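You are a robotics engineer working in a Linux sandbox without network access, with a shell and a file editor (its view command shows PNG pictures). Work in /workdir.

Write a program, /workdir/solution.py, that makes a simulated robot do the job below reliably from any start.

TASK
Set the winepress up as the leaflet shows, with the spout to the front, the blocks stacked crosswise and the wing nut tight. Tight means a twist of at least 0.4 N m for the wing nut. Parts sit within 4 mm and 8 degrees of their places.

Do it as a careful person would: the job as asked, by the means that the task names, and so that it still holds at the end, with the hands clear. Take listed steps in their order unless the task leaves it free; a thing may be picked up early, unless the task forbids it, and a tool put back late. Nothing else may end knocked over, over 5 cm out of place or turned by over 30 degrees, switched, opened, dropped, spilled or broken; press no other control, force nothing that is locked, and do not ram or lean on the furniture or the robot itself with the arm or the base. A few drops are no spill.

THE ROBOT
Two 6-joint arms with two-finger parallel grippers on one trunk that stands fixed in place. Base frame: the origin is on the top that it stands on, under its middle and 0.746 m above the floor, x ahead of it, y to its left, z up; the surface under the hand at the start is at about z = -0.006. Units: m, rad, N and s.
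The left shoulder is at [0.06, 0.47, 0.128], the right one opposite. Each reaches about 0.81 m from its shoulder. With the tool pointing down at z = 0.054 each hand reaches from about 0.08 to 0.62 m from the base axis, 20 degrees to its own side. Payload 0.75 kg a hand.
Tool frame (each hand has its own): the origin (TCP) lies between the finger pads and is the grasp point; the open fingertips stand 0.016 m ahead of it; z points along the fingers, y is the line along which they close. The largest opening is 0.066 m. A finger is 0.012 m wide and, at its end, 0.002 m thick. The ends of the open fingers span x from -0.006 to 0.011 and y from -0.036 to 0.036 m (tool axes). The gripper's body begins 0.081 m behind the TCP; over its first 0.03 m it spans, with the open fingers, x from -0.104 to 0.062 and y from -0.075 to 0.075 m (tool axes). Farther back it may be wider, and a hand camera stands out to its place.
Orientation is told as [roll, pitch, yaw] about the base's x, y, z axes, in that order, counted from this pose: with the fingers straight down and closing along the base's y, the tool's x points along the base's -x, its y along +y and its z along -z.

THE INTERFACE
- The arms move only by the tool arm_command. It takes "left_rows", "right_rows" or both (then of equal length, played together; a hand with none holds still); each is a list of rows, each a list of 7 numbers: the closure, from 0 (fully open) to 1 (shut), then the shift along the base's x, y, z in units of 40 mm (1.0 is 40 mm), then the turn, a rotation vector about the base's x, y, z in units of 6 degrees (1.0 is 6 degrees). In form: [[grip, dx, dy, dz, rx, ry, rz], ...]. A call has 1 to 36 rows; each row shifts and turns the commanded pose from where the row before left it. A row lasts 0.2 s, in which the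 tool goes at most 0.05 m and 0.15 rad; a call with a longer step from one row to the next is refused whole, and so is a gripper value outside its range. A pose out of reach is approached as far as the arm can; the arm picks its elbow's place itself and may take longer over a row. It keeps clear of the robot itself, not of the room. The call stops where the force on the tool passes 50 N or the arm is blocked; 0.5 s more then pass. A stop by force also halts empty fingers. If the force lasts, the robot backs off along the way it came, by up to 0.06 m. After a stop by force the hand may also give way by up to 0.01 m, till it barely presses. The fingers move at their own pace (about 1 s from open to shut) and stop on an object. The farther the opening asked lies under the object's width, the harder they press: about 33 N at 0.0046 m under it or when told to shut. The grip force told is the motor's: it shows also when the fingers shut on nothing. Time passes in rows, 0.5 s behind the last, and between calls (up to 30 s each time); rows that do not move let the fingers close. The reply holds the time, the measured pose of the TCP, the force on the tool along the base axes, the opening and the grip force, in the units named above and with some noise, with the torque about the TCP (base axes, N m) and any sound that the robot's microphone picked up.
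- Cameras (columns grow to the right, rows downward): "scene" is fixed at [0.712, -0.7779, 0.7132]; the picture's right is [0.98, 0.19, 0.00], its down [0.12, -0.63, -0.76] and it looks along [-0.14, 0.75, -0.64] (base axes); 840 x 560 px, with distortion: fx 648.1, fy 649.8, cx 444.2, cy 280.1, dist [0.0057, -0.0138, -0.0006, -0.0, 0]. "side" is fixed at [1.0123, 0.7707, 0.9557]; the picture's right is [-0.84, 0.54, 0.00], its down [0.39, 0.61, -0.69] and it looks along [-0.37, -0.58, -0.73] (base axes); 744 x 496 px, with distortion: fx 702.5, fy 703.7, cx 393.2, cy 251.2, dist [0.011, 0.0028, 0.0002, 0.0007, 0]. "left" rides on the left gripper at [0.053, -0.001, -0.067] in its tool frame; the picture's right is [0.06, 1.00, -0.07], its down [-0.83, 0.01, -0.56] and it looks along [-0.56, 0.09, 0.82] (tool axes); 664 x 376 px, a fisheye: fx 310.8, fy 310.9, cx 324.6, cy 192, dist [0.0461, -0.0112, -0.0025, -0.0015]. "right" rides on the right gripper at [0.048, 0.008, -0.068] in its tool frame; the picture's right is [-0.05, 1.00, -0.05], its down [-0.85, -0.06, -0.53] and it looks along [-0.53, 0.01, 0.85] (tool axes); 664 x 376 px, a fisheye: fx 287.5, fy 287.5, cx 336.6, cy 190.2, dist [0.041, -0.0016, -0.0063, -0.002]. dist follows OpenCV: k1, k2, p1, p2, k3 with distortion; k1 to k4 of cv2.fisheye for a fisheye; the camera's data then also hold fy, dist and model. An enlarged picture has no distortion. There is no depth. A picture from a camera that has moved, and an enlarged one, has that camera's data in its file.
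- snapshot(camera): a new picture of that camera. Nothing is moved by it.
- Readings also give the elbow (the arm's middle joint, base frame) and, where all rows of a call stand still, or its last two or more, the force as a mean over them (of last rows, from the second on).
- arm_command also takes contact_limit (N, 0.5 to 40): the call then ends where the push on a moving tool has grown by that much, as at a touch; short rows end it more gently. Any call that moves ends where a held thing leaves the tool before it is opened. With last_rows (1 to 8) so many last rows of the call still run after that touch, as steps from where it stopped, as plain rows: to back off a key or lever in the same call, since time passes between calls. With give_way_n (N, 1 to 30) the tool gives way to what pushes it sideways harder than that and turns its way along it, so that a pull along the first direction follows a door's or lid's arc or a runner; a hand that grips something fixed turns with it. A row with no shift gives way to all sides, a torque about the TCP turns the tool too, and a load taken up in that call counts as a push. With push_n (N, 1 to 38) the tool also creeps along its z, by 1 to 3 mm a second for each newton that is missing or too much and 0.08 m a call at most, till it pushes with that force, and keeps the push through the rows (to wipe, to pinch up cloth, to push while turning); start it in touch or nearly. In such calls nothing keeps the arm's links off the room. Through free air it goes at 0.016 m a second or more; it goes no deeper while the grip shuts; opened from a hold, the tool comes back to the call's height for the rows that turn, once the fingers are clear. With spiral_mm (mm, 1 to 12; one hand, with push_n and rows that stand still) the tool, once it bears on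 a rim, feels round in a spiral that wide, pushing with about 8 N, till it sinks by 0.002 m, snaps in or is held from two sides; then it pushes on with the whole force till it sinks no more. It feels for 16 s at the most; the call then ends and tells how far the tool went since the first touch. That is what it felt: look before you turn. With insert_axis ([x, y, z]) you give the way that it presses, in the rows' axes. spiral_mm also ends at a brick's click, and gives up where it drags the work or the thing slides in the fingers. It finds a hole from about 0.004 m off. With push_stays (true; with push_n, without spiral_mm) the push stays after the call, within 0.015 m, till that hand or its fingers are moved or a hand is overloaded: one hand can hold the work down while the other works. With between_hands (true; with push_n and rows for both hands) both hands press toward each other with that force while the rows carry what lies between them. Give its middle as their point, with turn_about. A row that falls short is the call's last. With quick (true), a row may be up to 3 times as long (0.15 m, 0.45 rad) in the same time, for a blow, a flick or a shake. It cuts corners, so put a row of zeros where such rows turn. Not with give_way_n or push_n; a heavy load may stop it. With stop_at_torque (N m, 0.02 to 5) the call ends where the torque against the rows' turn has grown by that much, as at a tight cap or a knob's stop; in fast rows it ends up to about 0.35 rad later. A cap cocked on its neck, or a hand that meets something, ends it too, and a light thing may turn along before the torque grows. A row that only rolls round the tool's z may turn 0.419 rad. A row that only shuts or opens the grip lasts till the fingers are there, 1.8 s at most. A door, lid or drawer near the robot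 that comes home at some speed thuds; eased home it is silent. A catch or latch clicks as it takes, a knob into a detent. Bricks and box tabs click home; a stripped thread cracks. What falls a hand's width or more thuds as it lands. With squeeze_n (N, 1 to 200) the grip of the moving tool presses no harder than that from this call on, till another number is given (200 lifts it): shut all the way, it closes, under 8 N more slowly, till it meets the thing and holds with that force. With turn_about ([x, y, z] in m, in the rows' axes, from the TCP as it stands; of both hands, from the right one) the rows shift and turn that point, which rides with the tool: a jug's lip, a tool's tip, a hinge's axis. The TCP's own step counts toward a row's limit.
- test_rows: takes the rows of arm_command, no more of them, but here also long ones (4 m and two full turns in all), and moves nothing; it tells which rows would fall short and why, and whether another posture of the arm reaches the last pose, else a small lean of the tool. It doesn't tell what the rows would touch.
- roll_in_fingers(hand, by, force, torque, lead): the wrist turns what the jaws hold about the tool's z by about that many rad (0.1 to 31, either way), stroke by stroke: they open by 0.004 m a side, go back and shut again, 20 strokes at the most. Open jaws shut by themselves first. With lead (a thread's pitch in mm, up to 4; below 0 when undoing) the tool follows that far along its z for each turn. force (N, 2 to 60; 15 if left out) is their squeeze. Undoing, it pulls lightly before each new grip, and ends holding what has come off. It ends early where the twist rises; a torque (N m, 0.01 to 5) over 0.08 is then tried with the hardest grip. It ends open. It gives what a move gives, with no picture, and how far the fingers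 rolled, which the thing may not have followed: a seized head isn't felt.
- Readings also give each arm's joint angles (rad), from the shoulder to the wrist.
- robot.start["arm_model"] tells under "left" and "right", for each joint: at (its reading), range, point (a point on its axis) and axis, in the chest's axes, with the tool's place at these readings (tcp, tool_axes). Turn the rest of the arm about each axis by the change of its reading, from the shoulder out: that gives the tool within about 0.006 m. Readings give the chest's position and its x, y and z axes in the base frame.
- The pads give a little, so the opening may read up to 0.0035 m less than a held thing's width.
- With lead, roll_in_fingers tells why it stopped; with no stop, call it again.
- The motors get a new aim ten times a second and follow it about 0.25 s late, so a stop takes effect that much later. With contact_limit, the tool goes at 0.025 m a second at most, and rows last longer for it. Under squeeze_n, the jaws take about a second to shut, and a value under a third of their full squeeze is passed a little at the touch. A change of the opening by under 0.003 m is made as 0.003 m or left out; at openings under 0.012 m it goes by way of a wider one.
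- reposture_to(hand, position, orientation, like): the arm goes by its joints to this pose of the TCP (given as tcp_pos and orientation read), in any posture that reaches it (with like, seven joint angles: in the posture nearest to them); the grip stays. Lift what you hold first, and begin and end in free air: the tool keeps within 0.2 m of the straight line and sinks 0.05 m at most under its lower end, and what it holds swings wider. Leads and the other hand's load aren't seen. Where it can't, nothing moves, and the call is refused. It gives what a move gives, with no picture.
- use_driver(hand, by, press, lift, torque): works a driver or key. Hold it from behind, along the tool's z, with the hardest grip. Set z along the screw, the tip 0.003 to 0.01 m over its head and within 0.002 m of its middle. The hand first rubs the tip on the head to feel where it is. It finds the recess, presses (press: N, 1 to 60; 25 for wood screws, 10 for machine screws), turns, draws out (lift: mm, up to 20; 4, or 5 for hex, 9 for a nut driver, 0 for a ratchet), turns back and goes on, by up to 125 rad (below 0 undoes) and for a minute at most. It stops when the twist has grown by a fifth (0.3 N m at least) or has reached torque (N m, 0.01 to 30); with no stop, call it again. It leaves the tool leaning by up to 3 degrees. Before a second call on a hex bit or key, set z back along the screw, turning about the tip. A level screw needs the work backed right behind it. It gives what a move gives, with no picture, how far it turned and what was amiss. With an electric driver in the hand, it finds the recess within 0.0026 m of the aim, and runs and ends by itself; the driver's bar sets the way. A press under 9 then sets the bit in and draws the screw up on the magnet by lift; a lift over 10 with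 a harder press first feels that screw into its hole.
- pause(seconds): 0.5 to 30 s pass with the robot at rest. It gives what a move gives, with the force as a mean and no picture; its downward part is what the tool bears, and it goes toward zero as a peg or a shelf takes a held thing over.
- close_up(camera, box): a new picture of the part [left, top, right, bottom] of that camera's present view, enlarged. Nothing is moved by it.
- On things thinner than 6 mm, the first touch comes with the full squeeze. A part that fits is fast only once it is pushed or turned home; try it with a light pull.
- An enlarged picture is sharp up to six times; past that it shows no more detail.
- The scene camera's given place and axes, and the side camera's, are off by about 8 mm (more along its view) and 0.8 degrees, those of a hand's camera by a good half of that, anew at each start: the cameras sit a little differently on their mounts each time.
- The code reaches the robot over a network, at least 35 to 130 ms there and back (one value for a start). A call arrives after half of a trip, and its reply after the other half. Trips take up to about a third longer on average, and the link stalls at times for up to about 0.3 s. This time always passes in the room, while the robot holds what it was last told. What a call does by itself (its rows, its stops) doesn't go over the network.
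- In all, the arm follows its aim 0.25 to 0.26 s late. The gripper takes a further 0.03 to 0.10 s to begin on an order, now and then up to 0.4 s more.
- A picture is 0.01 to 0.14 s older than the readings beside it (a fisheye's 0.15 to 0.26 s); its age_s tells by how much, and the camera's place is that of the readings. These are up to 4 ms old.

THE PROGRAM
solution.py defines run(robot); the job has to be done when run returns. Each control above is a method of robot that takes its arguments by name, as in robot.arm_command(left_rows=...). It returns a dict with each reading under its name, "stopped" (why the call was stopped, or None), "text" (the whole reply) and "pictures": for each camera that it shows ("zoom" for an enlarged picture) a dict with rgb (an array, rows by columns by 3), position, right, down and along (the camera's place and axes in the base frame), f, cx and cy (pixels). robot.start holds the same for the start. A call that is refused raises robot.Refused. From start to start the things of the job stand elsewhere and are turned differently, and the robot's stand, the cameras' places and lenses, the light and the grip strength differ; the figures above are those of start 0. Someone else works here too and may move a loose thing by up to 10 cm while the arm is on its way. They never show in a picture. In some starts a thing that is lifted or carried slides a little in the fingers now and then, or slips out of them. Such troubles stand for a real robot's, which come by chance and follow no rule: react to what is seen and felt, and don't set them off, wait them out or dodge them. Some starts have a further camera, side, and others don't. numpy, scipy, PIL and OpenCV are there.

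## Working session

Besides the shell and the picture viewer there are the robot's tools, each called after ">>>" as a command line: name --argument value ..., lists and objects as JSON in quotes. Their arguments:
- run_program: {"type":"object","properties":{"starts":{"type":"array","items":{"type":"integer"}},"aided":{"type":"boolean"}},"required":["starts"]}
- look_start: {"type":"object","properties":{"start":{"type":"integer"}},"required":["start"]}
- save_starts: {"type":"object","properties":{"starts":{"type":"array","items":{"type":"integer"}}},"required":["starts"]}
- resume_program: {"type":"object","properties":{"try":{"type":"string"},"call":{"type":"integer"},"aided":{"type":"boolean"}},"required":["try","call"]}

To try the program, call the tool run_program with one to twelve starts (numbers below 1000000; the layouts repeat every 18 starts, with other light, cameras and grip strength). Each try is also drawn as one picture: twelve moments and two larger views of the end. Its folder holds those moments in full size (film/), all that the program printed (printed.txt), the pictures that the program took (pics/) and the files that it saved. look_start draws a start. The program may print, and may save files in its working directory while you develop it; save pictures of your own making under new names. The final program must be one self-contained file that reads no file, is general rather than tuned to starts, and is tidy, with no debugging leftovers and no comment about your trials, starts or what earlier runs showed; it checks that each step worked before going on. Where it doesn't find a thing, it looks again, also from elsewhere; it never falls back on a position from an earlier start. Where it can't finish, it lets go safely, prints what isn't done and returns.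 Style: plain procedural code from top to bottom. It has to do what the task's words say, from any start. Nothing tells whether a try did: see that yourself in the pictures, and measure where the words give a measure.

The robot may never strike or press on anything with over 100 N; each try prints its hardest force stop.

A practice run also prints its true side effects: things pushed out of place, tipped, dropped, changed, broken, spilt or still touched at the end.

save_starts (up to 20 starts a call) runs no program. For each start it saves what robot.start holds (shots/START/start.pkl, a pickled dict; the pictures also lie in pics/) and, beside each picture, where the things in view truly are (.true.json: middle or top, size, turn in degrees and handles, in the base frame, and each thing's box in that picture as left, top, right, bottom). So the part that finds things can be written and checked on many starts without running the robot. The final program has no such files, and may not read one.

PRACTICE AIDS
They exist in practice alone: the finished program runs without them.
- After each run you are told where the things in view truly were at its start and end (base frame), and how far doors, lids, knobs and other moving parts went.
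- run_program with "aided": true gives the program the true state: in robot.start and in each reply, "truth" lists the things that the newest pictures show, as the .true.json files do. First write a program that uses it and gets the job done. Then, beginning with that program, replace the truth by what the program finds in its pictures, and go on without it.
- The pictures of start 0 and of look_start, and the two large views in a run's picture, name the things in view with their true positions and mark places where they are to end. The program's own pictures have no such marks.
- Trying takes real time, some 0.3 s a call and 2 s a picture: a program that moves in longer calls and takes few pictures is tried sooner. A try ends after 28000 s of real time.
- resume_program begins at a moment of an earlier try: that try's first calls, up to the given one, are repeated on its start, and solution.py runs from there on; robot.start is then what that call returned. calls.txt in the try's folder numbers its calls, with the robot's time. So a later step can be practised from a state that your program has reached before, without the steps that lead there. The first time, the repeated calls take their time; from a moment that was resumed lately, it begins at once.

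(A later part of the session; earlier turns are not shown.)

```bash
cd /workdir && cat src/e_motion.py src/f_plan.py
```

```text
# ---------------------------------------------------------------- moving an arm

STIFFNESS = np.array([200, 137, 310, 80, 130, 40])
TORQUE_NOISE = np.array([0.8, 0.8, 0.5, 0.1, 0.1, 0.1])
PAD = np.array([0.003, 0, 0.009])
FULL_OPENING = 0.066


def send(hand, steps):
    """Plays rows of shifts and turns with the present closure."""
    rows = [[state["closure"][hand], *map(float, step / np.repeat([0.04, 6 * DEG], 3))] for step in steps]
    for first in range(0, len(rows), 36):
        note(state["robot"].arm_command(**{f"{hand}_rows": rows[first:first + 36]}))
        if state["reply"]["stopped"]:
            raise Trouble(f"the {hand} arm stopped: {state['reply']['stopped']}")


def open_to(hand, opening):
    closure = float(np.clip(1 - opening / FULL_OPENING, 0, 1))
    if abs(closure - state["closure"][hand]) > 0.02:
        state["closure"][hand] = closure
        send(hand, np.zeros((3, 6)))


def weight(hand):
    """Force and torque about the TCP from what the hand holds."""
    name = held(hand)
    if name is None:
        return np.zeros(6)
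    force = -9.81 * state["mass"][kind(name)] * Z
    return np.r_[force, np.cross(place(name)[:3, 3] - tool(hand)[:3, 3], force)]


def torque_bounds(hand, joints):
    """The motor torques at which the joints begin to turn backward and forward."""
    pose, lifting = links(hand, joints)[2], -jacobian(hand, joints).T @ weight(hand)
    reach = norm((apply(pose, -HAND_LENGTH * Z) - SHOULDER[hand])[:2])
    middle = np.array([0, 0.34 - 2.7 * reach, -0.2, 0, 0, 0]) + lifting
    width = np.array([0.45, 0.45 + 5.3 * reach, 1.7, 0.1, 0.35, 0.08]) + 0.2 * np.abs(lifting)
    return np.array([middle - width, middle + width])


def motor_torques(hand):
    """What the motors spend now. The robot tells the part that goes into friction as a force at the wrist."""
    force = np.array(state["reply"].get(f"{hand}_mean force", reading(hand, "ft_force")))
    torque = reading(hand, "torque") - np.cross(HAND_LENGTH * read_pose(hand)[:3, 2], force - weight(hand)[:3])
    return -jacobian(hand, read_joints(hand)).T @ np.r_[force, torque]


def drive(hand, path):
    """Follows joint angles, a row each. The aim leads every joint by what it takes to overcome its friction."""
    last, torque = read_joints(hand), motor_torques(hand)
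    surprise = torque - (state["aim"].get(hand, last) - last) * STIFFNESS
    lead, senses = torque - 0.65 * np.clip(surprise, -TORQUE_NOISE, TORQUE_NOISE), np.zeros(6)
    aims = [last + lead / STIFFNESS]
    for joints in path:
        backward, forward = torque_bounds(hand, joints)
        moving = np.abs(joints - last) > 0.0012
        senses = np.where(moving, np.sign(joints - last), senses)
        lead = np.select([senses < 0, senses > 0], [backward, forward], np.clip(lead, backward, forward))
        if len(aims) == 1:
            aims.append(last + lead / STIFFNESS)
        last, aim = np.where(moving, joints, last), joints + lead / STIFFNESS
        step = difference(*links(hand, np.array([aim, aims[-1]]))[2])
        aims += list(np.linspace(aims[-1], aim, int(max(norm(step[:3]) / 0.046, norm(step[3:]) / 0.14)) + 2)[1:])
    state["aim"][hand] = aims[-1]
    poses = links(hand, np.array(aims + aims[-1:] * 2))[2]
    send(hand, [difference(b, a) for a, b in zip(poses, poses[1:])])


def weigh(hand):
    """Learns the mass of a part from the torque with which the shoulder has just lifted it."""
    what, lever = kind(held(hand)), norm((place(held(hand))[:3, 3] - SHOULDER[hand])[:2])
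    more = (torque_bounds(hand, read_joints(hand))[0] - motor_torques(hand))[1] / (11.8 * lever)
    state["mass"][what] = np.clip(state["mass"][what] + more / (1 + (0.2 / MASS[what]) ** 2), 0.5 * MASS[what], 1.4 * MASS[what])


def straight(hand, start, end, stride):
    step = difference(end, start)
    count = int(max(norm(step[:3]) / stride, norm(step[3:]) / (5 * stride))) + 1
    return joints_for(hand, nudged(start, step * np.arange(1, count + 1)[:, None] / count))


def glide(hand, pose, stride=0.012):
    path = straight(hand, tool(hand), pose, stride)
    if not np.isfinite(strain(path, spare=0)).all() or np.abs(np.diff([read_joints(hand), *path], axis=0)).max() > 0.7:
        raise Trouble(f"out of the {hand} arm's reach")
    drive(hand, path)


def settle(hand, pose, level=0.0009, height=0.0015):
    """Glides to a pose and corrects until the readings are within these bounds of it. Tells whether they are."""
    for _ in range(5):
        miss = difference(pose, tool(hand))
        if norm(miss[:2]) < level and abs(miss[2]) < height and norm(miss[3:]) < 0.012:
            return True
        glide(hand, pose)
    return False


# ---------------------------------------------------------------- keeping clear

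LOWEST = np.array([-2.5, -1.2, 0.8, -2.9, 0.12, -2.95])
HIGHEST = np.array([2.5, 1.19, 2.8, 2.9, 1.97, 2.95])
BERTH = 0.03
TIP_POINTS = SHAPES["finger+"]["points"][SHAPES["finger+"]["sharp"]]


def strain(joints, spare=1.0):
    """A cost that grows toward the joints' limits, the stretched elbow and the straight wrist, and is infinite at them."""
    room = np.minimum(joints - LOWEST, HIGHEST - joints) - spare * np.array([0.1, 0.03, 0.13, 0.15, 0.12, 0.15])
    cost = (np.maximum(1 - room / [0.3, 0.15, 0.25, 0.8, 0.25, 0.5], 0) ** 2) @ [1, 1, 2, 1, 1, 1]
    return np.where((room > 0).all(-1), cost, np.inf)


def skin(name):
    return SHAPES[kind(name)]["skin"] * factors(name)


def middle_of(name):
    return apply(place(name), skin(name).mean(0))


def obstacles(*without):
    return cKDTree(np.vstack([-Z] + [apply(place(name), skin(name)) for name in known(THINGS[1:]) if name not in without]))


def over_board(points, border=0.0):
    return (np.abs(apply(inverse(place("board")), points)[..., :2]) < factors("board")[:2] * BOARD_SIZE / 2 - border).all(-1)


def clearance(points, tree, horizon):
    ground = place("board")[2, 3] - 0.0115 * ~over_board(points, -0.005) if known(["board"]) else 0.02
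    return np.minimum(tree.query(points, distance_upper_bound=horizon)[0], points[..., 2] - ground)


def room(hand, joints, opening, tree, horizon, load=np.zeros((0, 3))):
    """For each posture, how far the points of the fingertips and the load, and the arm's balls, are from other things."""
    centres, radii = body(hand, joints, opening)
    tips = TIP_POINTS + Y * opening / 2
    balls = np.zeros(centres.shape[:2])
    for group in (radii < 0.02, radii >= 0.02):
        balls[:, group] = clearance(centres[:, group], tree, 1.45 * radii[group].max() + horizon) - radii[group]
    return clearance(apply(tool(hand, joints), np.concatenate([tips, tips * [1, -1, 1], load])), tree, horizon), balls, radii


def crowding(hand, joints, opening, tree):
    """For each posture a cost that is 0 with room to spare and passes 1 about where the arm touches something."""
    tips, balls, radii = room(hand, joints, opening, tree, 0.004)
    return 0.5 * (np.maximum(1 - tips / 0.004, 0) ** 2).sum(1) + 2 * (np.maximum(1 - balls / (0.45 * radii), 0) ** 2).sum(1)


def least_room(hand, joints, opening, tree):
    name = held(hand)
    load = apply(state["belief"][name], skin(name)[:400]) if name else np.zeros((0, 3))
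    return np.hstack(room(hand, joints, opening, tree, BERTH, load)[:2]).min(1, initial=BERTH)


def arms_apart(hand, joints, other_joints):
    """The least distance between one arm in any of these postures and the other arm."""
    (mine, my_radii), (its, its_radii) = body(hand, joints, FULL_OPENING), body(other(hand), other_joints, FULL_OPENING)
    return np.nanmin(norm(mine[:, :, None] - its) - my_radii[:, None] - its_radii, initial=1.0)


def lifted(hand, pose, height, reach=0.555):
    """The pose raised, and drawn toward the shoulder as far as it takes to keep the wrist within reach."""
    wrist = apply(raised(pose, height), -HAND_LENGTH * Z) - SHOULDER[hand]
    excess = max(norm(wrist[:2]) - np.sqrt(max(reach ** 2 - wrist[2] ** 2, 0.02)), 0) if height else 0
    return frame(-excess * unit(wrist * [1, 1, 0])) @ raised(pose, height)


def eased(hand, pose):
    """The pose tilted outward by a few degrees if that keeps the elbow from stretching."""
    angles = np.arange(0, 11, 2) * DEG
    poses = nudged(pose, angles[:, None] * np.r_[0, 0, 0, unit(np.cross(pose[:3, 3] - SHOULDER[hand], Z))])
    return poses[(strain(joints_for(hand, poses), 0.2) + 25 * angles).argmin()]


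def route(hand, corners, stride):
    """Joint angles through these corners, in steps that move the tool by about a stride."""
    path = []
    for start, end in zip(corners, corners[1:]):
        poses = links(hand, np.linspace(start, end, 6))[2]
        steps = np.array([difference(b, a) for a, b in zip(poses, poses[1:])])
        count = int(np.ceil(max(norm(steps[:, :3]).sum(), norm(steps[:, 3:]).sum() / 4, np.abs(end - start).max() / 5) / stride - 0.05))
        path += list(np.linspace(start, end, count + 1)[1:])
    return np.array(path or [corners[-1]])


def exits(hand, joints, tree):
    """Ways out from a posture as lists of postures: upward by some heights, also after a step into the roomiest direction."""
    pose, ways = tool(hand, joints), []
    around = np.arange(8) * np.pi / 4 + heading(pose)
    steps = np.vstack([swept((0.05, 0.01), around), swept((0.035, 0.035), around)])
    paths = [joints_for(hand, frame(steps * part) @ pose) for part in (0.25, 0.5, 0.75, 1)]
    usable = np.isfinite(strain(paths[-1], spare=0))
    firsts = [[joints]]
    if usable.any():
        free = sum(np.sqrt(np.maximum(least_room(hand, path[usable], reading(hand, "finger_gap"), tree), 0)) for path in paths)
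        firsts.append([joints, paths[-1][usable][(free - 0.003 * strain(paths[-1][usable], spare=0)).argmax()]])
    for first in firsts:
        ups = [joints_for(hand, lifted(hand, tool(hand, first[-1]), height)) for height in (0.04, 0.1, 0.16, 0.22, 0.28)]
        ways += [first] + [first + [up] for up in ups if np.isfinite(strain(up, spare=0))]
    return ways


def travel(hand, pose):
    """Goes to a pose by a short way that keeps the arm and its load clear."""
    start, end, tree = read_joints(hand), joints_for(hand, pose), obstacles(held(hand))
    if not np.isfinite(strain(end, spare=0)):
        raise Trouble(f"out of the {hand} arm's reach")
    ends = np.array([start, end])
    free_at_ends = least_room(hand, ends, reading(hand, "finger_gap"), tree)

    def length(way):
        return norm(np.diff(tool(hand, np.array(way))[:, :3, 3], axis=0)).sum()

    def risk(way):
        path = route(hand, way, 0.012)
        from_ends = norm(tool(hand, path)[:, None, :3, 3] - tool(hand, ends)[:, :3, 3])
        wanted = (free_at_ends + from_ends / 3).min(1, initial=BERTH)
        free = least_room(hand, path, reading(hand, "finger_gap"), tree)
        blocked = (free < np.minimum(wanted - 0.006, 0.004)).any() or arms_apart(hand, path[2::3], read_joints(other(hand))) < 0.025
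        return np.inf if blocked else (np.maximum(wanted - free, 0) ** 3).sum() / 0.02 ** 3

    outs, ins = [[(risk(way), way) for way in exits(hand, joints, tree)] for joints in ends]
    ways = [(a + b + length(out + back[::-1]), out, back) for a, out in outs for b, back in ins]
    best = (np.inf, None)
    for least, out, back in sorted(ways, key=lambda way: way[0]):
        if least < best[0]:
            best = min(best, (least + risk([out[-1], back[-1]]), out + back[::-1]), key=lambda way: way[0])
    if best[1] is None:
        raise Trouble(f"no free way for the {hand} arm")
    drive(hand, route(hand, best[1], 0.018 if held(hand) else 0.028))


# ---------------------------------------------------------------- choosing grips

WIDTHS = {"pan": [0.003], "basket": [0.004], "moon": [0.014], "block": [0.02], "plate": [0.0282], "nut": [0.03, 0.0093], "stand": [0.0116]}
SEAT = {"pan": 0.034, "basket": 0.038, "moon": 0.095, "lower": 0.125, "upper": 0.145, "plate": 0.165, "nut": 0.1975}
TILTS = np.array([-30, -15, 0, 15, 27, 37, 45, 52, 61]) * DEG
MEETING_POINT = np.array([0.35, 0, 0.26])


def pinches(what):
    """Where a kind of thing can be pinched: (x, y, z) in mm, the azimuth along the pinched faces in degrees, and a cost."""
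    around = range(0, 360, 15)
    if what == "pan":
        return [(*swept((75.5, 15.5), np.array([a * DEG]))[0], a + side, 0) for a in around if abs(a - 270) > 20 for side in (90, -90)]
    if what == "basket":
        return [(*swept((51.4, 68), np.array([a * DEG]))[0], a + side, 0) for a in around if 20 < a % 180 < 160 for side in (90, -90)]
    if what == "moon":
        return [(25, y, 21.5, a, (y / 35) ** 2) for y in (-22, -11, 0, 11, 22) for a in (90, -90)]
    if what == "block":
        return [(x, 0, 11.5, a, (x / 50) ** 2) for x in (-32, -22, -11, 0, 11, 22, 32) for a in (0, 180)]
    if what in ("plate", "stand"):
        return [(0, 0, 18 if what == "plate" else 50, a, 0) for a in around]
    hub = [(0, 0, 13, a + side, (a / 35) ** 2) for a in (-30, -15, 0, 15, 30) for side in (0, 180)]
    return hub + [(x, 0, 25, a, 1.5) for x in (-35, 35) for a in (0, 180)]


def grips(name, lean=0.0):
    """All grips as tool poses in the thing's axes, leaning sideways by so much, and their costs."""
    table = np.array(pinches(kind(name)))
    pinch = frame(table[:, :3] * scale() / 1000) @ about(Z, table[:, 3] * DEG) @ about(X, lean)
    poses = pinch[:, None] @ pointing(0, TILTS) @ frame(-PAD)
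    return poses.reshape(-1, 4, 4), (table[:, 4:] + ((TILTS - 0.4) / 1.0) ** 2).ravel()


def opening_for(name):
    return max(WIDTHS[kind(name)]) * scale() + 0.012


def holding(hand, pose):
    """The tool's pose that gives the held part this pose."""
    return pose @ inverse(state["belief"][held(hand)])


def hover_height(name, goal):
    """How far over its place, given in the stand's axes, a part is lined up."""
    if kind(name) in ("moon", "block"):
        return 0.027 if kind(name) == "moon" else 0.012
    return SPINDLE_TOP * scale() - goal[2, 3] + 0.007


def backed_off(pose):
    """From where a hand looks at its grip before it takes it, and where it goes after letting go."""
    return raised(pose, 0.025) @ frame(Z * -0.045)


def overload(joints, mass):
    """A cost that grows as lifting this mass takes the shoulder to the end of its strength."""
    upper, fore, pose = links("left", joints)
    elbow, wrist, tcp = [norm((at - upper)[..., :2, 3]) for at in (fore, fore @ frame(X * FOREARM), pose)]
    return np.fmax((7 * elbow + 15 * wrist + (4 + 11.8 * mass) * tcp - 15) / 0.4, 0) ** 2


def strains(poses, rise, mass, spare):
    """The strain for each hand at tool poses and on the way up from them."""
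    ways, result = (poses, backed_off(poses), *[raised(poses, height) for height in np.arange(rise, 0, -0.07)]), []
    for hand in HANDS:
        joints = [joints_for(hand, way) for way in ways]
        result.append(strain(np.array(joints), spare * (1 + mass)).max(0) + overload(joints[0], mass))
    return np.stack(result, -2)


def on_own_side(poses):
    """For each hand, whether at these tool poses it leaves the other side of the meeting point free."""
    result = []
    for hand, side in zip(HANDS, (1, -1)):
        centres, radii = body(hand, joints_for(hand, poses), 0.04)
        result.append(((side * centres[..., 1] - radii).min(-1) > 0.015) & (side * (poses @ frame(PAD))[..., 1, 3] > 0.017))
    return np.stack(result, -2)


def grip_crowding(name, pose, hand, tools, rise, tree):
    """The crowding of tool poses by the other things, on the way up too, and by the gripped thing at its pose."""
    joints = joints_for(hand, tools)
    ways = [joints, joints_for(hand, backed_off(tools))] + [joints_for(hand, raised(tools, height)) for height in np.arange(rise, 0, -0.05)]
    by_others = np.max([crowding(hand, way, opening_for(name), tree) for way in ways], 0)
    total = by_others + 0.5 * crowding(hand, joints, opening_for(name), cKDTree(apply(pose, skin(name))))
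    return total + np.clip(total - 1, 0, 3)


def level_poses(name, spots):
    """Upright poses of a part over each of these spots, turned every way."""
    return (frame(spots)[:, None] @ about(Z, np.arange(0, 360, 30) * DEG) @ frame(-skin(name).mean(0) * [1, 1, 0])).reshape(-1, 4, 4)


def free_poses(name, tree):
    """Poses on the board at which a part can be put down to be gripped anew."""
    grid = np.array([(x, y, 0) for x in np.linspace(-0.33, 0.33, 13) for y in (-0.11, -0.04, 0.04, 0.11)])
    spots = np.vstack([apply(place("board"), grid), [*middle_of(name)[:2], place("board")[2, 3]]])
    poses = level_poses(name, spots[over_board(spots, 0.04) & (tree.query(spots + 0.01 * Z)[0] > 0.03)])
    return poses[np.isinf(tree.query(apply(poses, skin(name)[:150]), distance_upper_bound=0.015)[0]).all(1)]


def cheapest_way(costs, starts, arrived, aloft):
    """The (pose, hand, grip) of each taking and leaving on the cheapest way, and the cost of going on from each taking."""
    onward = np.where(arrived[:, None], 0, np.full(costs.shape[:2], np.inf))
    for _ in range(3):
        leaving = (costs + (costs + onward[..., None]).min(0)).min(2)
        leaving = np.where(aloft[:, None], leaving[:, ::-1], leaving.min(1, keepdims=True))
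        onward[~starts & ~arrived] = leaving[~starts & ~arrived]
    ahead = costs + onward[..., None]
    total, stops = costs + ahead.min(0), []
    at = total[starts].min((1, 2)).argmin()
    while total[at].min() < 25 and not arrived[at]:
        hand = 1 - stops[-1][1] if stops and aloft[at] else total[at].min(1).argmin()
        grip = total[at, hand].argmin()
        stops += [(at, hand, grip), (ahead[:, hand, grip].argmin(), hand, grip)]
        at = stops[-1][0]
    return stops, total


def plan(name, goals, regrips):
    """The first leg of the cheapest way to bring a part to one of its goals, which are given in the stand's axes.

    Gives the cost, the hand, the grip, the pose to bring the part to, and the goal if that pose is one. With regrips,
    it may be put down or passed to the other hand. Crowding is dear to work out, so it is added along the best way only.
    """
    holder, tree, (level, grip_costs) = carrier(name), obstacles(name), grips(name)
    leans = np.array([0, -10, 10, -20, 20] if kind(name) in ("moon", "block") and not holder else [0]) * DEG
    groups = [[place(name)] * len(leans), [place("stand") @ goal for goal in goals]]
    groups += [level_poses(name, [MEETING_POINT]), free_poses(name, tree)] if regrips else []
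    poses, group = np.concatenate(groups), np.repeat(range(len(groups)), [len(members) for members in groups])
    starts, arrived, aloft = group == 0, group == 1, (group == 2) | (group == 0) & bool(holder)
    tools, spare = poses[:, None] @ level, np.ones((len(level), 1))
    tools[starts] = [place(name) @ grips(name, lean)[0] for lean in leans]
    if holder:
        tools[:, 0], grip_costs[0], spare[0] = holding(holder, poses), 0, 0.4
    rise, mass = max(hover_height(name, goals[0]), 0.025), state["mass"][kind(name)]
    costs = strains(tools, 0, mass, spare)
    costs[arrived] = strains(tools[arrived], rise, mass, spare)
    costs[aloft] += np.where(on_own_side(tools[aloft]), 0, np.inf)
    costs[starts] += (leans[:, None, None] / 0.25) ** 2
    costs += np.choose(group, [0, 0, 0.8, 1.3 + 1.5 * norm(poses[:, :2, 3] - poses[0, :2, 3])])[:, None, None] + grip_costs / 2
    for hand, pose in state["failed"]:
        costs[:, HANDS.index(hand)] += 1.5 * np.exp(-(((tools - pose) / [0.4, 0.4, 0.4, 0.03]) ** 2).sum((2, 3)))
    checked = np.zeros(costs.shape, bool)
    if holder:
        kept = 0, HANDS.index(holder), 0
        costs[kept[:2] if norm(middle_of(name) - skin(name).mean(0) * Z - MEETING_POINT) < 0.02 else 0] = np.inf
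        costs[kept], checked[kept] = 0, True
    while True:
        stops, total = cheapest_way(costs, starts, arrived, aloft)
        if not stops:
            return np.inf, None, None, None, None
        if all(checked[stop] for stop in stops):
            (at, hand, grip), to = stops[0], stops[1][0]
            return total[stops[0]], HANDS[hand], inverse(poses[at]) @ tools[at, grip], poses[to], goals[to - len(leans)] if arrived[to] else None
        for at, hand, grip in [stop for stop in stops if not checked[stop]]:
            likely = np.argsort(np.where(checked[at, hand], np.inf, total[at, hand]))[:12]
            batch = np.unique([grip, *likely[np.isfinite(total[at, hand, likely]) & ~checked[at, hand, likely]]])
            costs[at, hand, batch] += grip_crowding(name, poses[at], HANDS[hand], tools[at, batch], rise if arrived[at] else 0.025, tree)
            checked[at, hand, batch] = True


def best_plan(names, goals):
    """Of these parts the one that is brought most easily, with its plan."""
    plans = [(*plan(name, goals, False), name) for name in names]
    if min(found[0] for found in plans) > 2.6:
        plans = [(*plan(name, goals, True), name) for name in names]
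    return min(plans, key=lambda found: found[0])


def places(step):
    """The places that the leaflet shows for a step, in the stand's axes: for each one, the poses that are alike."""
    def poses(x, y, *turns):
        return [frame(np.array([x, y, SEAT[step]]) * scale()) @ about(Z, degrees * DEG) for degrees in turns]
    if step == "pan":
        return [poses(0, 0, 0)]
    if step == "basket":
        return [poses(0, 0, 0, 180)]
    if step == "moon":
        return [poses(0, 0, 0), poses(0, 0, 180)]
    if step == "lower":
        return [poses(0, 0.022, 0, 180), poses(0, -0.022, 0, 180)]
    if step == "upper":
        return [poses(0.022, 0, 90, 270), poses(-0.022, 0, 90, 270)]
    return [poses(0, 0, *range(0, 360, 15))]
```

```bash
cd /workdir && cat src/g_search.py
```

```text
# ---------------------------------------------------------------- finding things

SEARCHED = np.array([[0.15, -0.7], [0.8, 0.7]])
# For each kind: the turn after which it looks alike, the step of the turns to try, and a match that leaves no doubt.
SEARCHES = {"stand": (120, 12, 0.65), "basket": (180, 12, 0.6), "pan": (360, 12, 0.48), "plate": (1, 1, 0.6),
            "block": (180, 6, 0.7), "nut": (180, 10, 0.58), "moon": (360, 10, 0.62)}
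CELL = 0.0025
SURE_MATCH = 0.42


def seen_from_above(view, height):
    """A picture's edge directions as they would lie on a level plane at this height, over the searched area."""
    y, x = np.meshgrid(*[np.arange(*SEARCHED[:, axis], CELL) for axis in (1, 0)], indexing="ij")
    points = apply(inverse(place(eye(view["camera"]))), np.dstack([x, y, np.full(x.shape, height)]))
    pixels = project(view, points)
    inside = (in_picture(view, pixels) & (points[..., 2] > 0.02)).astype(np.uint8)
    smooth = cv2.GaussianBlur(view["rgb"], (0, 0), 0.3 * CELL * view["f"] / np.median(norm(points[::9, ::9])))
    directions = prepared({"rgb": sample(smooth, pixels)}, None)["directions"] * cv2.erode(inside, np.ones((5, 5)))[..., None]
    return cv2.GaussianBlur(directions, (0, 0), 0.7) - 0.7 * cv2.GaussianBlur(directions, (0, 0), 5)


def candidates(view, name):
    """The upright poses at which the top edges of a thing agree best with a picture, with their scores."""
    note(view["reply"])
    model, ground = SHAPES[kind(name)], place("stand")[2, 3] if known(["stand"]) else 0.006
    on_top = model["sharp"] & (np.abs(model["along"][:, 2]) < 0.7) & (np.maximum(model["face_a"][:, 2], model["face_b"][:, 2]) > 0.7)
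    points, along = model["points"][on_top] * factors(name), model["along"][on_top]
    layers, reach = np.round(points[:, 2] / 0.008), int(norm(points[:, :2]).max() / CELL) + 2
    fields = {layer: cv2.split(seen_from_above(view, ground + points[layers == layer, 2].mean())) for layer in np.unique(layers)}
    turns, scores = about(Z, np.arange(0, *SEARCHES[kind(name)][:2]) * DEG), []
    for turned in turns:
        cells = np.round(apply(turned, points)[:, 1::-1] / CELL).astype(int) + reach
        wanted, score = doubled(unit(np.cross(apply(turned, along), Z))) / len(points), 0
        for layer, channels in fields.items():
            template = np.zeros((2 * reach + 1, 2 * reach + 1, 2), np.float32)
            np.add.at(template, tuple(cells[layers == layer].T), wanted[layers == layer])
            score += sum(cv2.filter2D(field, -1, part, borderType=cv2.BORDER_CONSTANT) for field, part in zip(channels, cv2.split(template)))
        scores.append(score)
    best = np.max(scores, 0)
    peaks = np.nonzero((best == cv2.dilate(best, np.ones((5, 5)))) & (best > 0.08))
    poses = frame(np.c_[SEARCHED[0] + CELL * np.c_[peaks[::-1]], np.full(len(peaks[0]), ground)]) @ turns[np.argmax(scores, 0)[peaks]]
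    probes = apply(inverse(place(eye(view["camera"]))) @ poses, skin(name)[:12])
    possible = (hidden(probes.reshape(-1, 3), screens(view["camera"])).reshape(-1, 12).mean(1) < 0.45) & ~overlaps(name, poses)
    return [(score, pose, view) for score, pose in zip(best[peaks][possible], poses[possible])]


def overlaps(name, poses):
    """For each pose, whether a thing would cover the same ground there as one that is known."""
    taken = np.concatenate([apply(place(thing), skin(thing)) for thing in known(THINGS[2:]) if not carrier(thing)] + [np.zeros((0, 3))])
    return np.isfinite(cKDTree(taken[:, :2]).query(apply(poses, skin(name)[:100])[..., :2], distance_upper_bound=0.0015)[0]).mean(-1) > 0.15


def enter(name, pose):
    """Starts a thing's entry at a pose that was found in pictures which have been fitted to the stand."""
    assume(name, pose, np.array([0.009, 0.009, 0, 0, 0, 0.05]) * (name == "stand"))
    tied = np.eye(len(state["doubt"]))
    tied[entry(name)] = np.linalg.solve(influence(name)[:, entry(name)], influence("stand"))
    state["doubt"] = tied @ state["doubt"] @ tied.T


def suppose(name, pose, views):
    """Starts a thing at a pose and fits it to these pictures in their order. Gives how well it matches on average."""
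    enter(name, pose)
    swing = 0.007 / norm(skin(name)[:, :2]).max()
    tilt, matches = swing if name in PARTS else 0.002, []
    loosen([name], np.array([0.008, 0.008, 0.006, tilt, tilt, swing]), middle_of(name))
    for view in views:
        note(view["reply"])
        matches += fit(view, [name]).values()
        if np.mean(matches or [0]) < GOOD_MATCH:
            return 0.0
    return np.mean(matches)


def trial(name, pose, views):
    """How well a thing would match if it started at this pose, and where it would come to lie. Nothing is learned."""
    before = saved()
    result = suppose(name, pose, views), place(name)
    state.update(before)
    return result


def best_turned(name, pose, views):
    """Of all turns of a round thing about its axis, the one at which its legs, handles or spout agree best."""
    period, stride, _ = SEARCHES[name]
    poses, totals = pose @ about(Z, np.arange(0, period, stride / 2) * DEG), 0
    for view in views:
        note(view["reply"])
        totals += np.array([agreement(view, name, turned, 0.002) for turned in poses])
    return poses[totals.argmax()]


def discover(what, views, sure):
    """Finds those missing things of a kind that match at least this well in these pictures."""
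    if what != "stand" and not known(["stand"]):
        return
    missing, tried = [name for name in THINGS if kind(name) == what and not known([name])], []
    ranked = sorted((found for view in views for name in missing[:1] for found in candidates(view, name)), key=lambda found: -found[0])
    for score, pose, view in ranked[:8 + 6 * len(missing)]:
        if not any(match > SEARCHES[what][2] and norm(difference(pose, fitted)[:2]) < 0.008 for match, fitted, _ in tried):
            in_order = sorted(views, key=lambda further: further is not view)
            match, fitted = trial(missing[0], pose, in_order)
            if match:
                match, fitted = trial(missing[0], best_turned(what, fitted, views) if what in ("stand", "basket", "pan") else fitted, in_order)
            tried.append((match, fitted, in_order))
    for match, fitted, in_order in sorted(tried, key=lambda found: -found[0]):
        if missing and match > sure and not overlaps(what, fitted):
            name = missing.pop(0)
            state["matches"][name] = suppose(name, fitted, in_order)


def find_board(views):
    """Looks for two pairs of parallel edges around the stand, in the sum of all pictures as seen from above."""
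    centre, total, best = place("stand")[:3, 3], 0, (-np.inf,)
    for view in views:
        note(view["reply"])
        total = total + seen_from_above(view, centre[2])
    along, across = np.arange(-0.6, 0.6, CELL), np.arange(-0.3, 0.3, CELL)

    def edge_pair(offsets, strength, size):
        fits = (offsets[:, None] < -0.05) & (offsets > 0.05) & (np.abs((offsets - offsets[:, None]) / size - 1) < 0.05)
        low, high = np.unravel_index(np.where(fits, strength[:, None] + strength, -np.inf).argmax(), fits.shape)
        return strength[low] + strength[high], offsets[low], offsets[high]

    for angle in np.arange(0, np.pi, 0.5 * DEG):
        pose = frame(centre) @ about(Z, angle)
        points = apply(pose, np.dstack([*np.meshgrid(along, across), np.zeros((len(across), len(along)))]))
        crosswise = sample(total, (points[..., :2] - SEARCHED[0]) / CELL) @ doubled(pose[:2, 0])
        sides, near, far = edge_pair(across, -crosswise[:, np.abs(along) < 0.38].mean(1), BOARD_SIZE[1])
        ends, first, last = edge_pair(along, crosswise[(across > near) & (across < far)].mean(0), BOARD_SIZE[0])
        if sides + ends > best[0]:
            best = sides + ends, pose @ frame([(first + last) / 2, (near + far) / 2, 0]), [last - first, far - near] / BOARD_SIZE
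    if best[0] > 1.2:
        enter("board", best[1])
        state["belief"]["size"] = np.r_[scale(), best[2], 1, 1, 1]


def find_leaflet(views):
    """Tries the outline of the leaflet's front at all places between the robot and the stand."""
    model, (x, _, z) = SHAPES["leaflet"], place("stand")[:3, 3]
    front = np.flatnonzero(np.minimum(model["face_a"][:, 1], model["face_b"][:, 1]) < -0.8)[::15]
    spots = frame([(a, b, z - 0.0115) for a in np.arange(0.05, x - 0.15, 0.008) for b in np.arange(-0.35, 0.35, 0.008)])
    poses = spots @ about(Z, np.arange(60, 121, 2) * DEG)[:, None]
    scores = np.zeros(poses.shape[:2])
    for view in views:
        note(view["reply"])
        field = cv2.GaussianBlur(view["directions"], (0, 0), 2.5) - cv2.GaussianBlur(view["directions"], (0, 0), 9)
        for score, seen in zip(scores, inverse(place(eye(view["camera"]))) @ poses):
            pixels, normals = edge_pixels(view, apply(seen, model["points"][front]), model["along"][front] @ seen[0, :3, :3].T)
            score += ((sample(field, pixels) * doubled(normals)).sum(2) * in_picture(view, pixels)).sum(1)
    ranked, tried = poses.reshape(-1, 4, 4)[np.argsort(-scores.ravel())], []
    for _ in range(12):
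        tried.append(trial("leaflet", ranked[0], views))
        ranked = ranked[norm(apply(ranked, skin("leaflet")[:5]) - apply(ranked[0], skin("leaflet")[:5])).max(1) > 0.025]
    match, fitted = max(tried, key=lambda found: found[0])
    if match > SURE_MATCH:
        enter("leaflet", fitted)


def paleness(view):
    """For each gap between the stand's legs, how much paler the rim is in its middle than beside it; nan if that doesn't show."""
    back, offsets, result = inverse(place(eye(view["camera"]))) @ place("stand"), np.arange(-44, 44, 0.5), []
    for middle in (270, 30, 150):
        angles = (middle + offsets) * DEG
        rim = apply(back, swept(np.array([0.0595, 0.029]) * scale(), angles))
        square_on = (-unit(rim) * (swept((1, 0), angles) @ back[:3, :3].T)).sum(1)
        shows = (square_on > 0.25) & in_picture(view, project(view, rim)) & ~hidden(rim, screens(view["camera"]))
        red, green, _ = sample(view["rgb"].astype(np.float32), project(view, rim[None]))[0].T
        within, beside = [(green / (red + 1))[shows & part] for part in (np.abs(offsets) < 12, np.abs(offsets) > 24)]
        result.append(np.median(within) / np.median(beside) if len(within) > 28 and len(beside) > 15 else np.nan)
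    return result
```

```bash
cd /workdir && cat src/g_skills.py
```

```text
# ---------------------------------------------------------------- watching

JUMP = np.array([0.007] * 3 + [0.1] * 3)
FAR_JUMP = np.array([0.04] * 3 + [0.2] * 3)
FLAT = np.array([1, 1, 0, 0, 0, 1])
POOR_MATCH = 0.22


def learn(view, suspect=None, jump=JUMP):
    """Fits the fingers with what they hold and the things that lie about. Gives how well each one matches.

    The suspect is taken to have jumped, as from a slip or a push, if that makes it match clearly better.
    The stand answers for all that is on it.
    """
    def fitted(names):
        found = fit(view, names)
        shown = [found[name] for name in stack() if name in found]
        return {**found, "stand": max(shown)} if shown else found

    groups, matches = [fingers(hand) + known([held(hand)]) for hand in sorted(HANDS, key=lambda hand: hand != view["camera"])], {}
    groups.insert(int(view["camera"] in HANDS), [name for name in known(THINGS[2:]) if not carrier(name)])
    for group in filter(None, groups):
        before, found = saved(), fitted(group)
        if suspect in found:
            calm = saved()
            state.update(before)
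            loosen(stack() if suspect == "stand" else [suspect], jump * (FLAT if suspect == "stand" else 1), middle_of(suspect))
            jumped = fitted(group)
            if jumped.get(suspect, 0) > max(found[suspect], GOOD_MATCH) + 0.06:
                found = jumped
            else:
                state.update(calm)
        matches.update(found)
    state["matches"].update(matches)
    return matches


def sees(name, hand, *further, jump=JUMP):
    """Looks with a hand's camera, and closely with further ones. Tells whether any shows the thing about where it is believed."""
    matches = [learn(picture(hand), name, jump)]
    for camera in further:
        view = picture(camera, middle_of(name), 0.1 + 3 * jump[0])
        matches += [learn(view, name, jump)] if view else []
    return max(match.get(name, 0) for match in matches) >= GOOD_MATCH


def check_places(hand):
    """Looks again at whatever matched poorly of late. A part that is gone is forgotten, and the press is sought nearby."""
    for name in known(THINGS[2:]):
        doubted = state["matches"].get(name, 1) < POOR_MATCH and not carrier(name) and name not in state["seats"]
        if doubted and not sees(name, hand, "scene"):
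            if name == "stand":
                sees(name, other(hand), "scene", hand, jump=FAR_JUMP)
            else:
                del state["belief"][name], state["matches"][name]
            raise Trouble(f"the {kind(name)} is not where it was")


def find_again(name, hand):
    """Makes sure from nearby that a thing and its neighbours still are where they were."""
    loosen([name], 0.001 * SLID)
    if not sees(name, hand):
        state["matches"][name] = 0
    check_places(hand)


def stand_by(hand, busy_poses, swing=0.0):
    """Parks a hand where its camera watches the stand, out of the way of these poses of the other hand."""
    centre, busy = place("stand")[:3, 3], joints_for(other(hand), np.array(busy_poses))
    azimuth = bearing(hand, centre) - swing * np.sign(SHOULDER[hand][1])
    for distance, tilt in ((0.22, 32), (0.28, 35), (0.34, 35), (0.40, 20)):
        pose = frame(centre + 0.29 * Z) @ about(Z, azimuth) @ frame(-distance * X) @ pointing(0, tilt * DEG)
        if arms_apart(other(hand), busy, joints_for(hand, pose)) > 0.07:
            break
    open_to(hand, FULL_OPENING)
    if norm(difference(pose, tool(hand))) > 0.04:
        travel(hand, pose)
        learn(picture(hand))


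# ---------------------------------------------------------------- handling a part

def holds(hand, name):
    gap = reading(hand, "finger_gap")
    return gap > 0.0008 and any(abs(gap + 0.0015 - width * scale()) < 0.004 for width in WIDTHS[kind(name)])


def check_hold(hand, *cameras):
    """Makes sure that the part is still in the fingers, and looks how it sits there."""
    name = held(hand)
    if not holds(hand, name):
        raise Trouble(f"the {kind(name)} has slipped out of the fingers")
    loosen([name], [0.0007] * 3 + [0.02] * 3, apply(tool(hand), PAD))
    if not sees(name, hand, *cameras):
        loosen([name], [0.003] * 3 + [0.1] * 3, apply(tool(hand), PAD))
        if not sees(name, hand, other(hand), "scene"):
            raise Trouble(f"the {kind(name)} does not show in the fingers")


def grasp(name, hand, grip):
    """Looks at a thing from nearby and shuts the fingers on it."""
    start = backed_off(place(name) @ grip)
    roomy = least_room(hand, joints_for(hand, start)[None], FULL_OPENING, obstacles())[0] > 0.012
    open_to(hand, FULL_OPENING if roomy else opening_for(name))
    travel(hand, start)
    find_again(name, hand)
    open_to(hand, opening_for(name))
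    settle(hand, raised(place(name) @ grip, 0.016) @ frame(-0.01 * Z), 0.002, 0.004)
    settle(hand, place(name) @ grip, 0.0015)
    open_to(hand, 0)
    if not holds(hand, name):
        raise Trouble(f"the fingers did not close on the {kind(name)}")


def release(hand, name):
    """Takes the strain off the arm, opens the fingers just enough and draws them away."""
    drive(hand, [read_joints(hand)])
    open_to(hand, opening_for(name))
    glide(hand, backed_off(tool(hand)))


def pick(name, hand, grip):
    """Takes a part with this grip, from where it lies or from the other hand."""
    giver = carrier(name)
    grasp(name, hand, grip)
    hand_over(name, hand)
    loosen([name], [0.0015] * 3 + [0.03, 0.03, 0.08], apply(tool(hand), PAD))
    if giver:
        release(giver, name)
    else:
        glide(hand, raised(tool(hand), 0.025), 0.006)
        weigh(hand)
    check_hold(hand)


def let_go(hand):
    name = held(hand)
    hand_over(name, None)
    release(hand, name)
    loosen([name], [0.0015] * 3 + [0.04] * 3)


def put_down(hand, pose):
    name = held(hand)
    travel(hand, holding(hand, raised(pose, 0.02)))
    check_hold(hand, "scene")
    settle(hand, holding(hand, raised(pose, 0.006)), 0.003, 0.002)
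    glide(hand, holding(hand, raised(pose, -0.001)), 0.003)
    let_go(hand)
    rest_on(name, "board", 0)
    sees(name, hand, "scene")


def hold_out(hand, pose):
    travel(hand, holding(hand, pose))
    settle(hand, holding(hand, pose), 0.004, 0.006)
    check_hold(hand, other(hand))


def on_stand(goal, height=0.0):
    """A goal in the base frame."""
    return raised(place("stand") @ goal, height)


def line_up(hand, goal, height):
    """Brings the held part over its goal, looking and correcting in turn."""
    for _ in range(4):
        settle(hand, holding(hand, on_stand(goal, height)))
        check_hold(hand, other(hand), "scene")
        check_places(other(hand))
        miss = difference(on_stand(goal, height), place(held(hand)))
        if norm(miss[:2]) < 0.0013 and norm(miss[3:]) < 0.03:
            return


def sinks(hand, goal, height):
    """Lowers the held part to a height over its goal, circling a little if it catches. Tells whether it got there."""
    name, target = held(hand), holding(hand, on_stand(goal, height))
    glide(hand, target, 0.005)
    for radius in (0.002, 0.0035, None):
        if place(name)[2, 3] < on_stand(goal, height)[2, 3] + 0.005:
            check_hold(hand, other(hand))
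            return True
        if radius:
            drive(hand, joints_for(hand, frame([*swept((radius, 0), np.linspace(0, 2 * np.pi, 9)), 0 * Z]) @ target))
    return False


def put_on(hand, goal):
    """Sets the held part on the press. One that is over its place already is not lifted any higher."""
    name = held(hand)
    hover, offset = hover_height(name, goal), difference(place(name), on_stand(goal))
    if norm(offset[:2]) < 0.008 and offset[2] < hover - 0.007:
        hover = max(offset[2], 0.024)
    else:
        beside = {"moon": frame(0.012 * X), "block": frame(0.008 * unit(-inverse(goal)[:3, 3] * Y))}.get(kind(name), frame())
        travel(hand, eased(hand, holding(hand, on_stand(goal @ beside, hover + 0.018))))
    loosen(stack(), 0.0007 * SLID)
    check_hold(hand, other(hand), "scene")
    check_places(other(hand))
    if kind(name) == "moon":
        stages = [(goal @ frame(-0.001 * X), hover), (goal @ frame(-0.0007 * X), 0.01), (goal, 0.002)]
    elif kind(name) == "block":
        stages = [(goal, 0.008), (goal, 0.002)]
    else:
        stages = [(goal, hover)] + [(goal, height) for height in np.linspace(hover - 0.02, 0.003, int(hover / 0.045) + 1)]
    for _ in range(3):
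        line_up(hand, *stages[0])
        if all(sinks(hand, *stage) for stage in stages[1:]):
            break
        glide(hand, holding(hand, on_stand(*stages[0])), 0.006)
    else:
        raise Trouble(f"the {kind(name)} does not go down to its place")
    if kind(name) != "nut":
        settle(hand, holding(hand, on_stand(*stages[-1])), 0.0011, 0.003)
    glide(hand, holding(hand, on_stand(goal, -0.001)), 0.003)
    for names in [stack()] + [[below] for below in stack()[1:]]:
        loosen(names, 0.0005 * SLID)
    let_go(hand)
    state["placed"].append(name)


def sits(name, goal, distance, angle):
    """Whether a part is believed to be within this distance and angle of its goal."""
    centre = frame(skin(name).mean(0))
    miss = difference(place(name) @ centre, on_stand(goal) @ centre)
    leaning = np.arccos(min(place(name)[:3, 2] @ place("stand")[:3, 2], 1))
    return norm(miss[:3]) < distance and (leaning if kind(name) in ("plate", "nut") else norm(miss[3:])) < angle


def sits_well(name, goal):
    """Whether a part has room to spare within its bounds. Less is asked of one that the spindle centres or that was set anew."""
    distance = 0.0019 + 0.0004 * state["placed"].count(name) if kind(name) in ("moon", "block") else 0.0035
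    return sits(name, goal, min(distance, 0.0035), 5 * DEG)


def vacant(step):
    """The places of a step that are not taken yet."""
    seats = [seat for seated, seat in state["seats"].values() if seated == step]
    return [slot for slot in places(step) if not any(norm(difference(goal, seat)) < 0.015 for goal in slot for seat in seats)]


def advance(step):
    """Takes a part one leg further toward a vacant place of this step. The leg counts as failed until it is done."""
    what = "block" if step in ("lower", "upper") else step
    names = [name for name in known(PARTS) if kind(name) == what and name not in stack()]
    if not names:
        raise Trouble(f"no {what} is to be found")
    begun = [name for name in names if carrier(name) or norm((middle_of(name) - place("stand")[:3, 3])[:2]) < 0.07]
    cost, hand, grip, pose, goal, name = best_plan(begun or names, sum(vacant(step), []))
    if cost > 4 and name == "nut" and not begun and points_nut():
        return
    if hand is None:
        raise Trouble(f"no grip on the {kind(name)} leads to its place")
    state["failed"].append((hand, (pose if held(hand) else place(name)) @ grip))
    if not held(other(hand)):
        stand_by(other(hand), [raised(end @ grip, height) for end in (place(name), pose) for height in (0, 0.1, 0.2)])
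    if held(hand) != name:
        pick(name, hand, grip)
    elif goal is not None:
        put_on(hand, goal)
        if sees(name, hand, other(hand), "scene"):
            state["seats"][name] = step, goal
        state["seats"] = {part: seat for part, seat in state["seats"].items() if seat[0] != step or sits_well(part, seat[1])}
    elif pose[2, 3] > 0.1:
        hold_out(hand, pose)
    else:
        put_down(hand, pose)
    state["failed"].pop()


def fill(step):
    for _ in range(24):
        if not vacant(step):
            return
        advance(step)
    raise Trouble(f"the {step} does not come to sit in its place")
```

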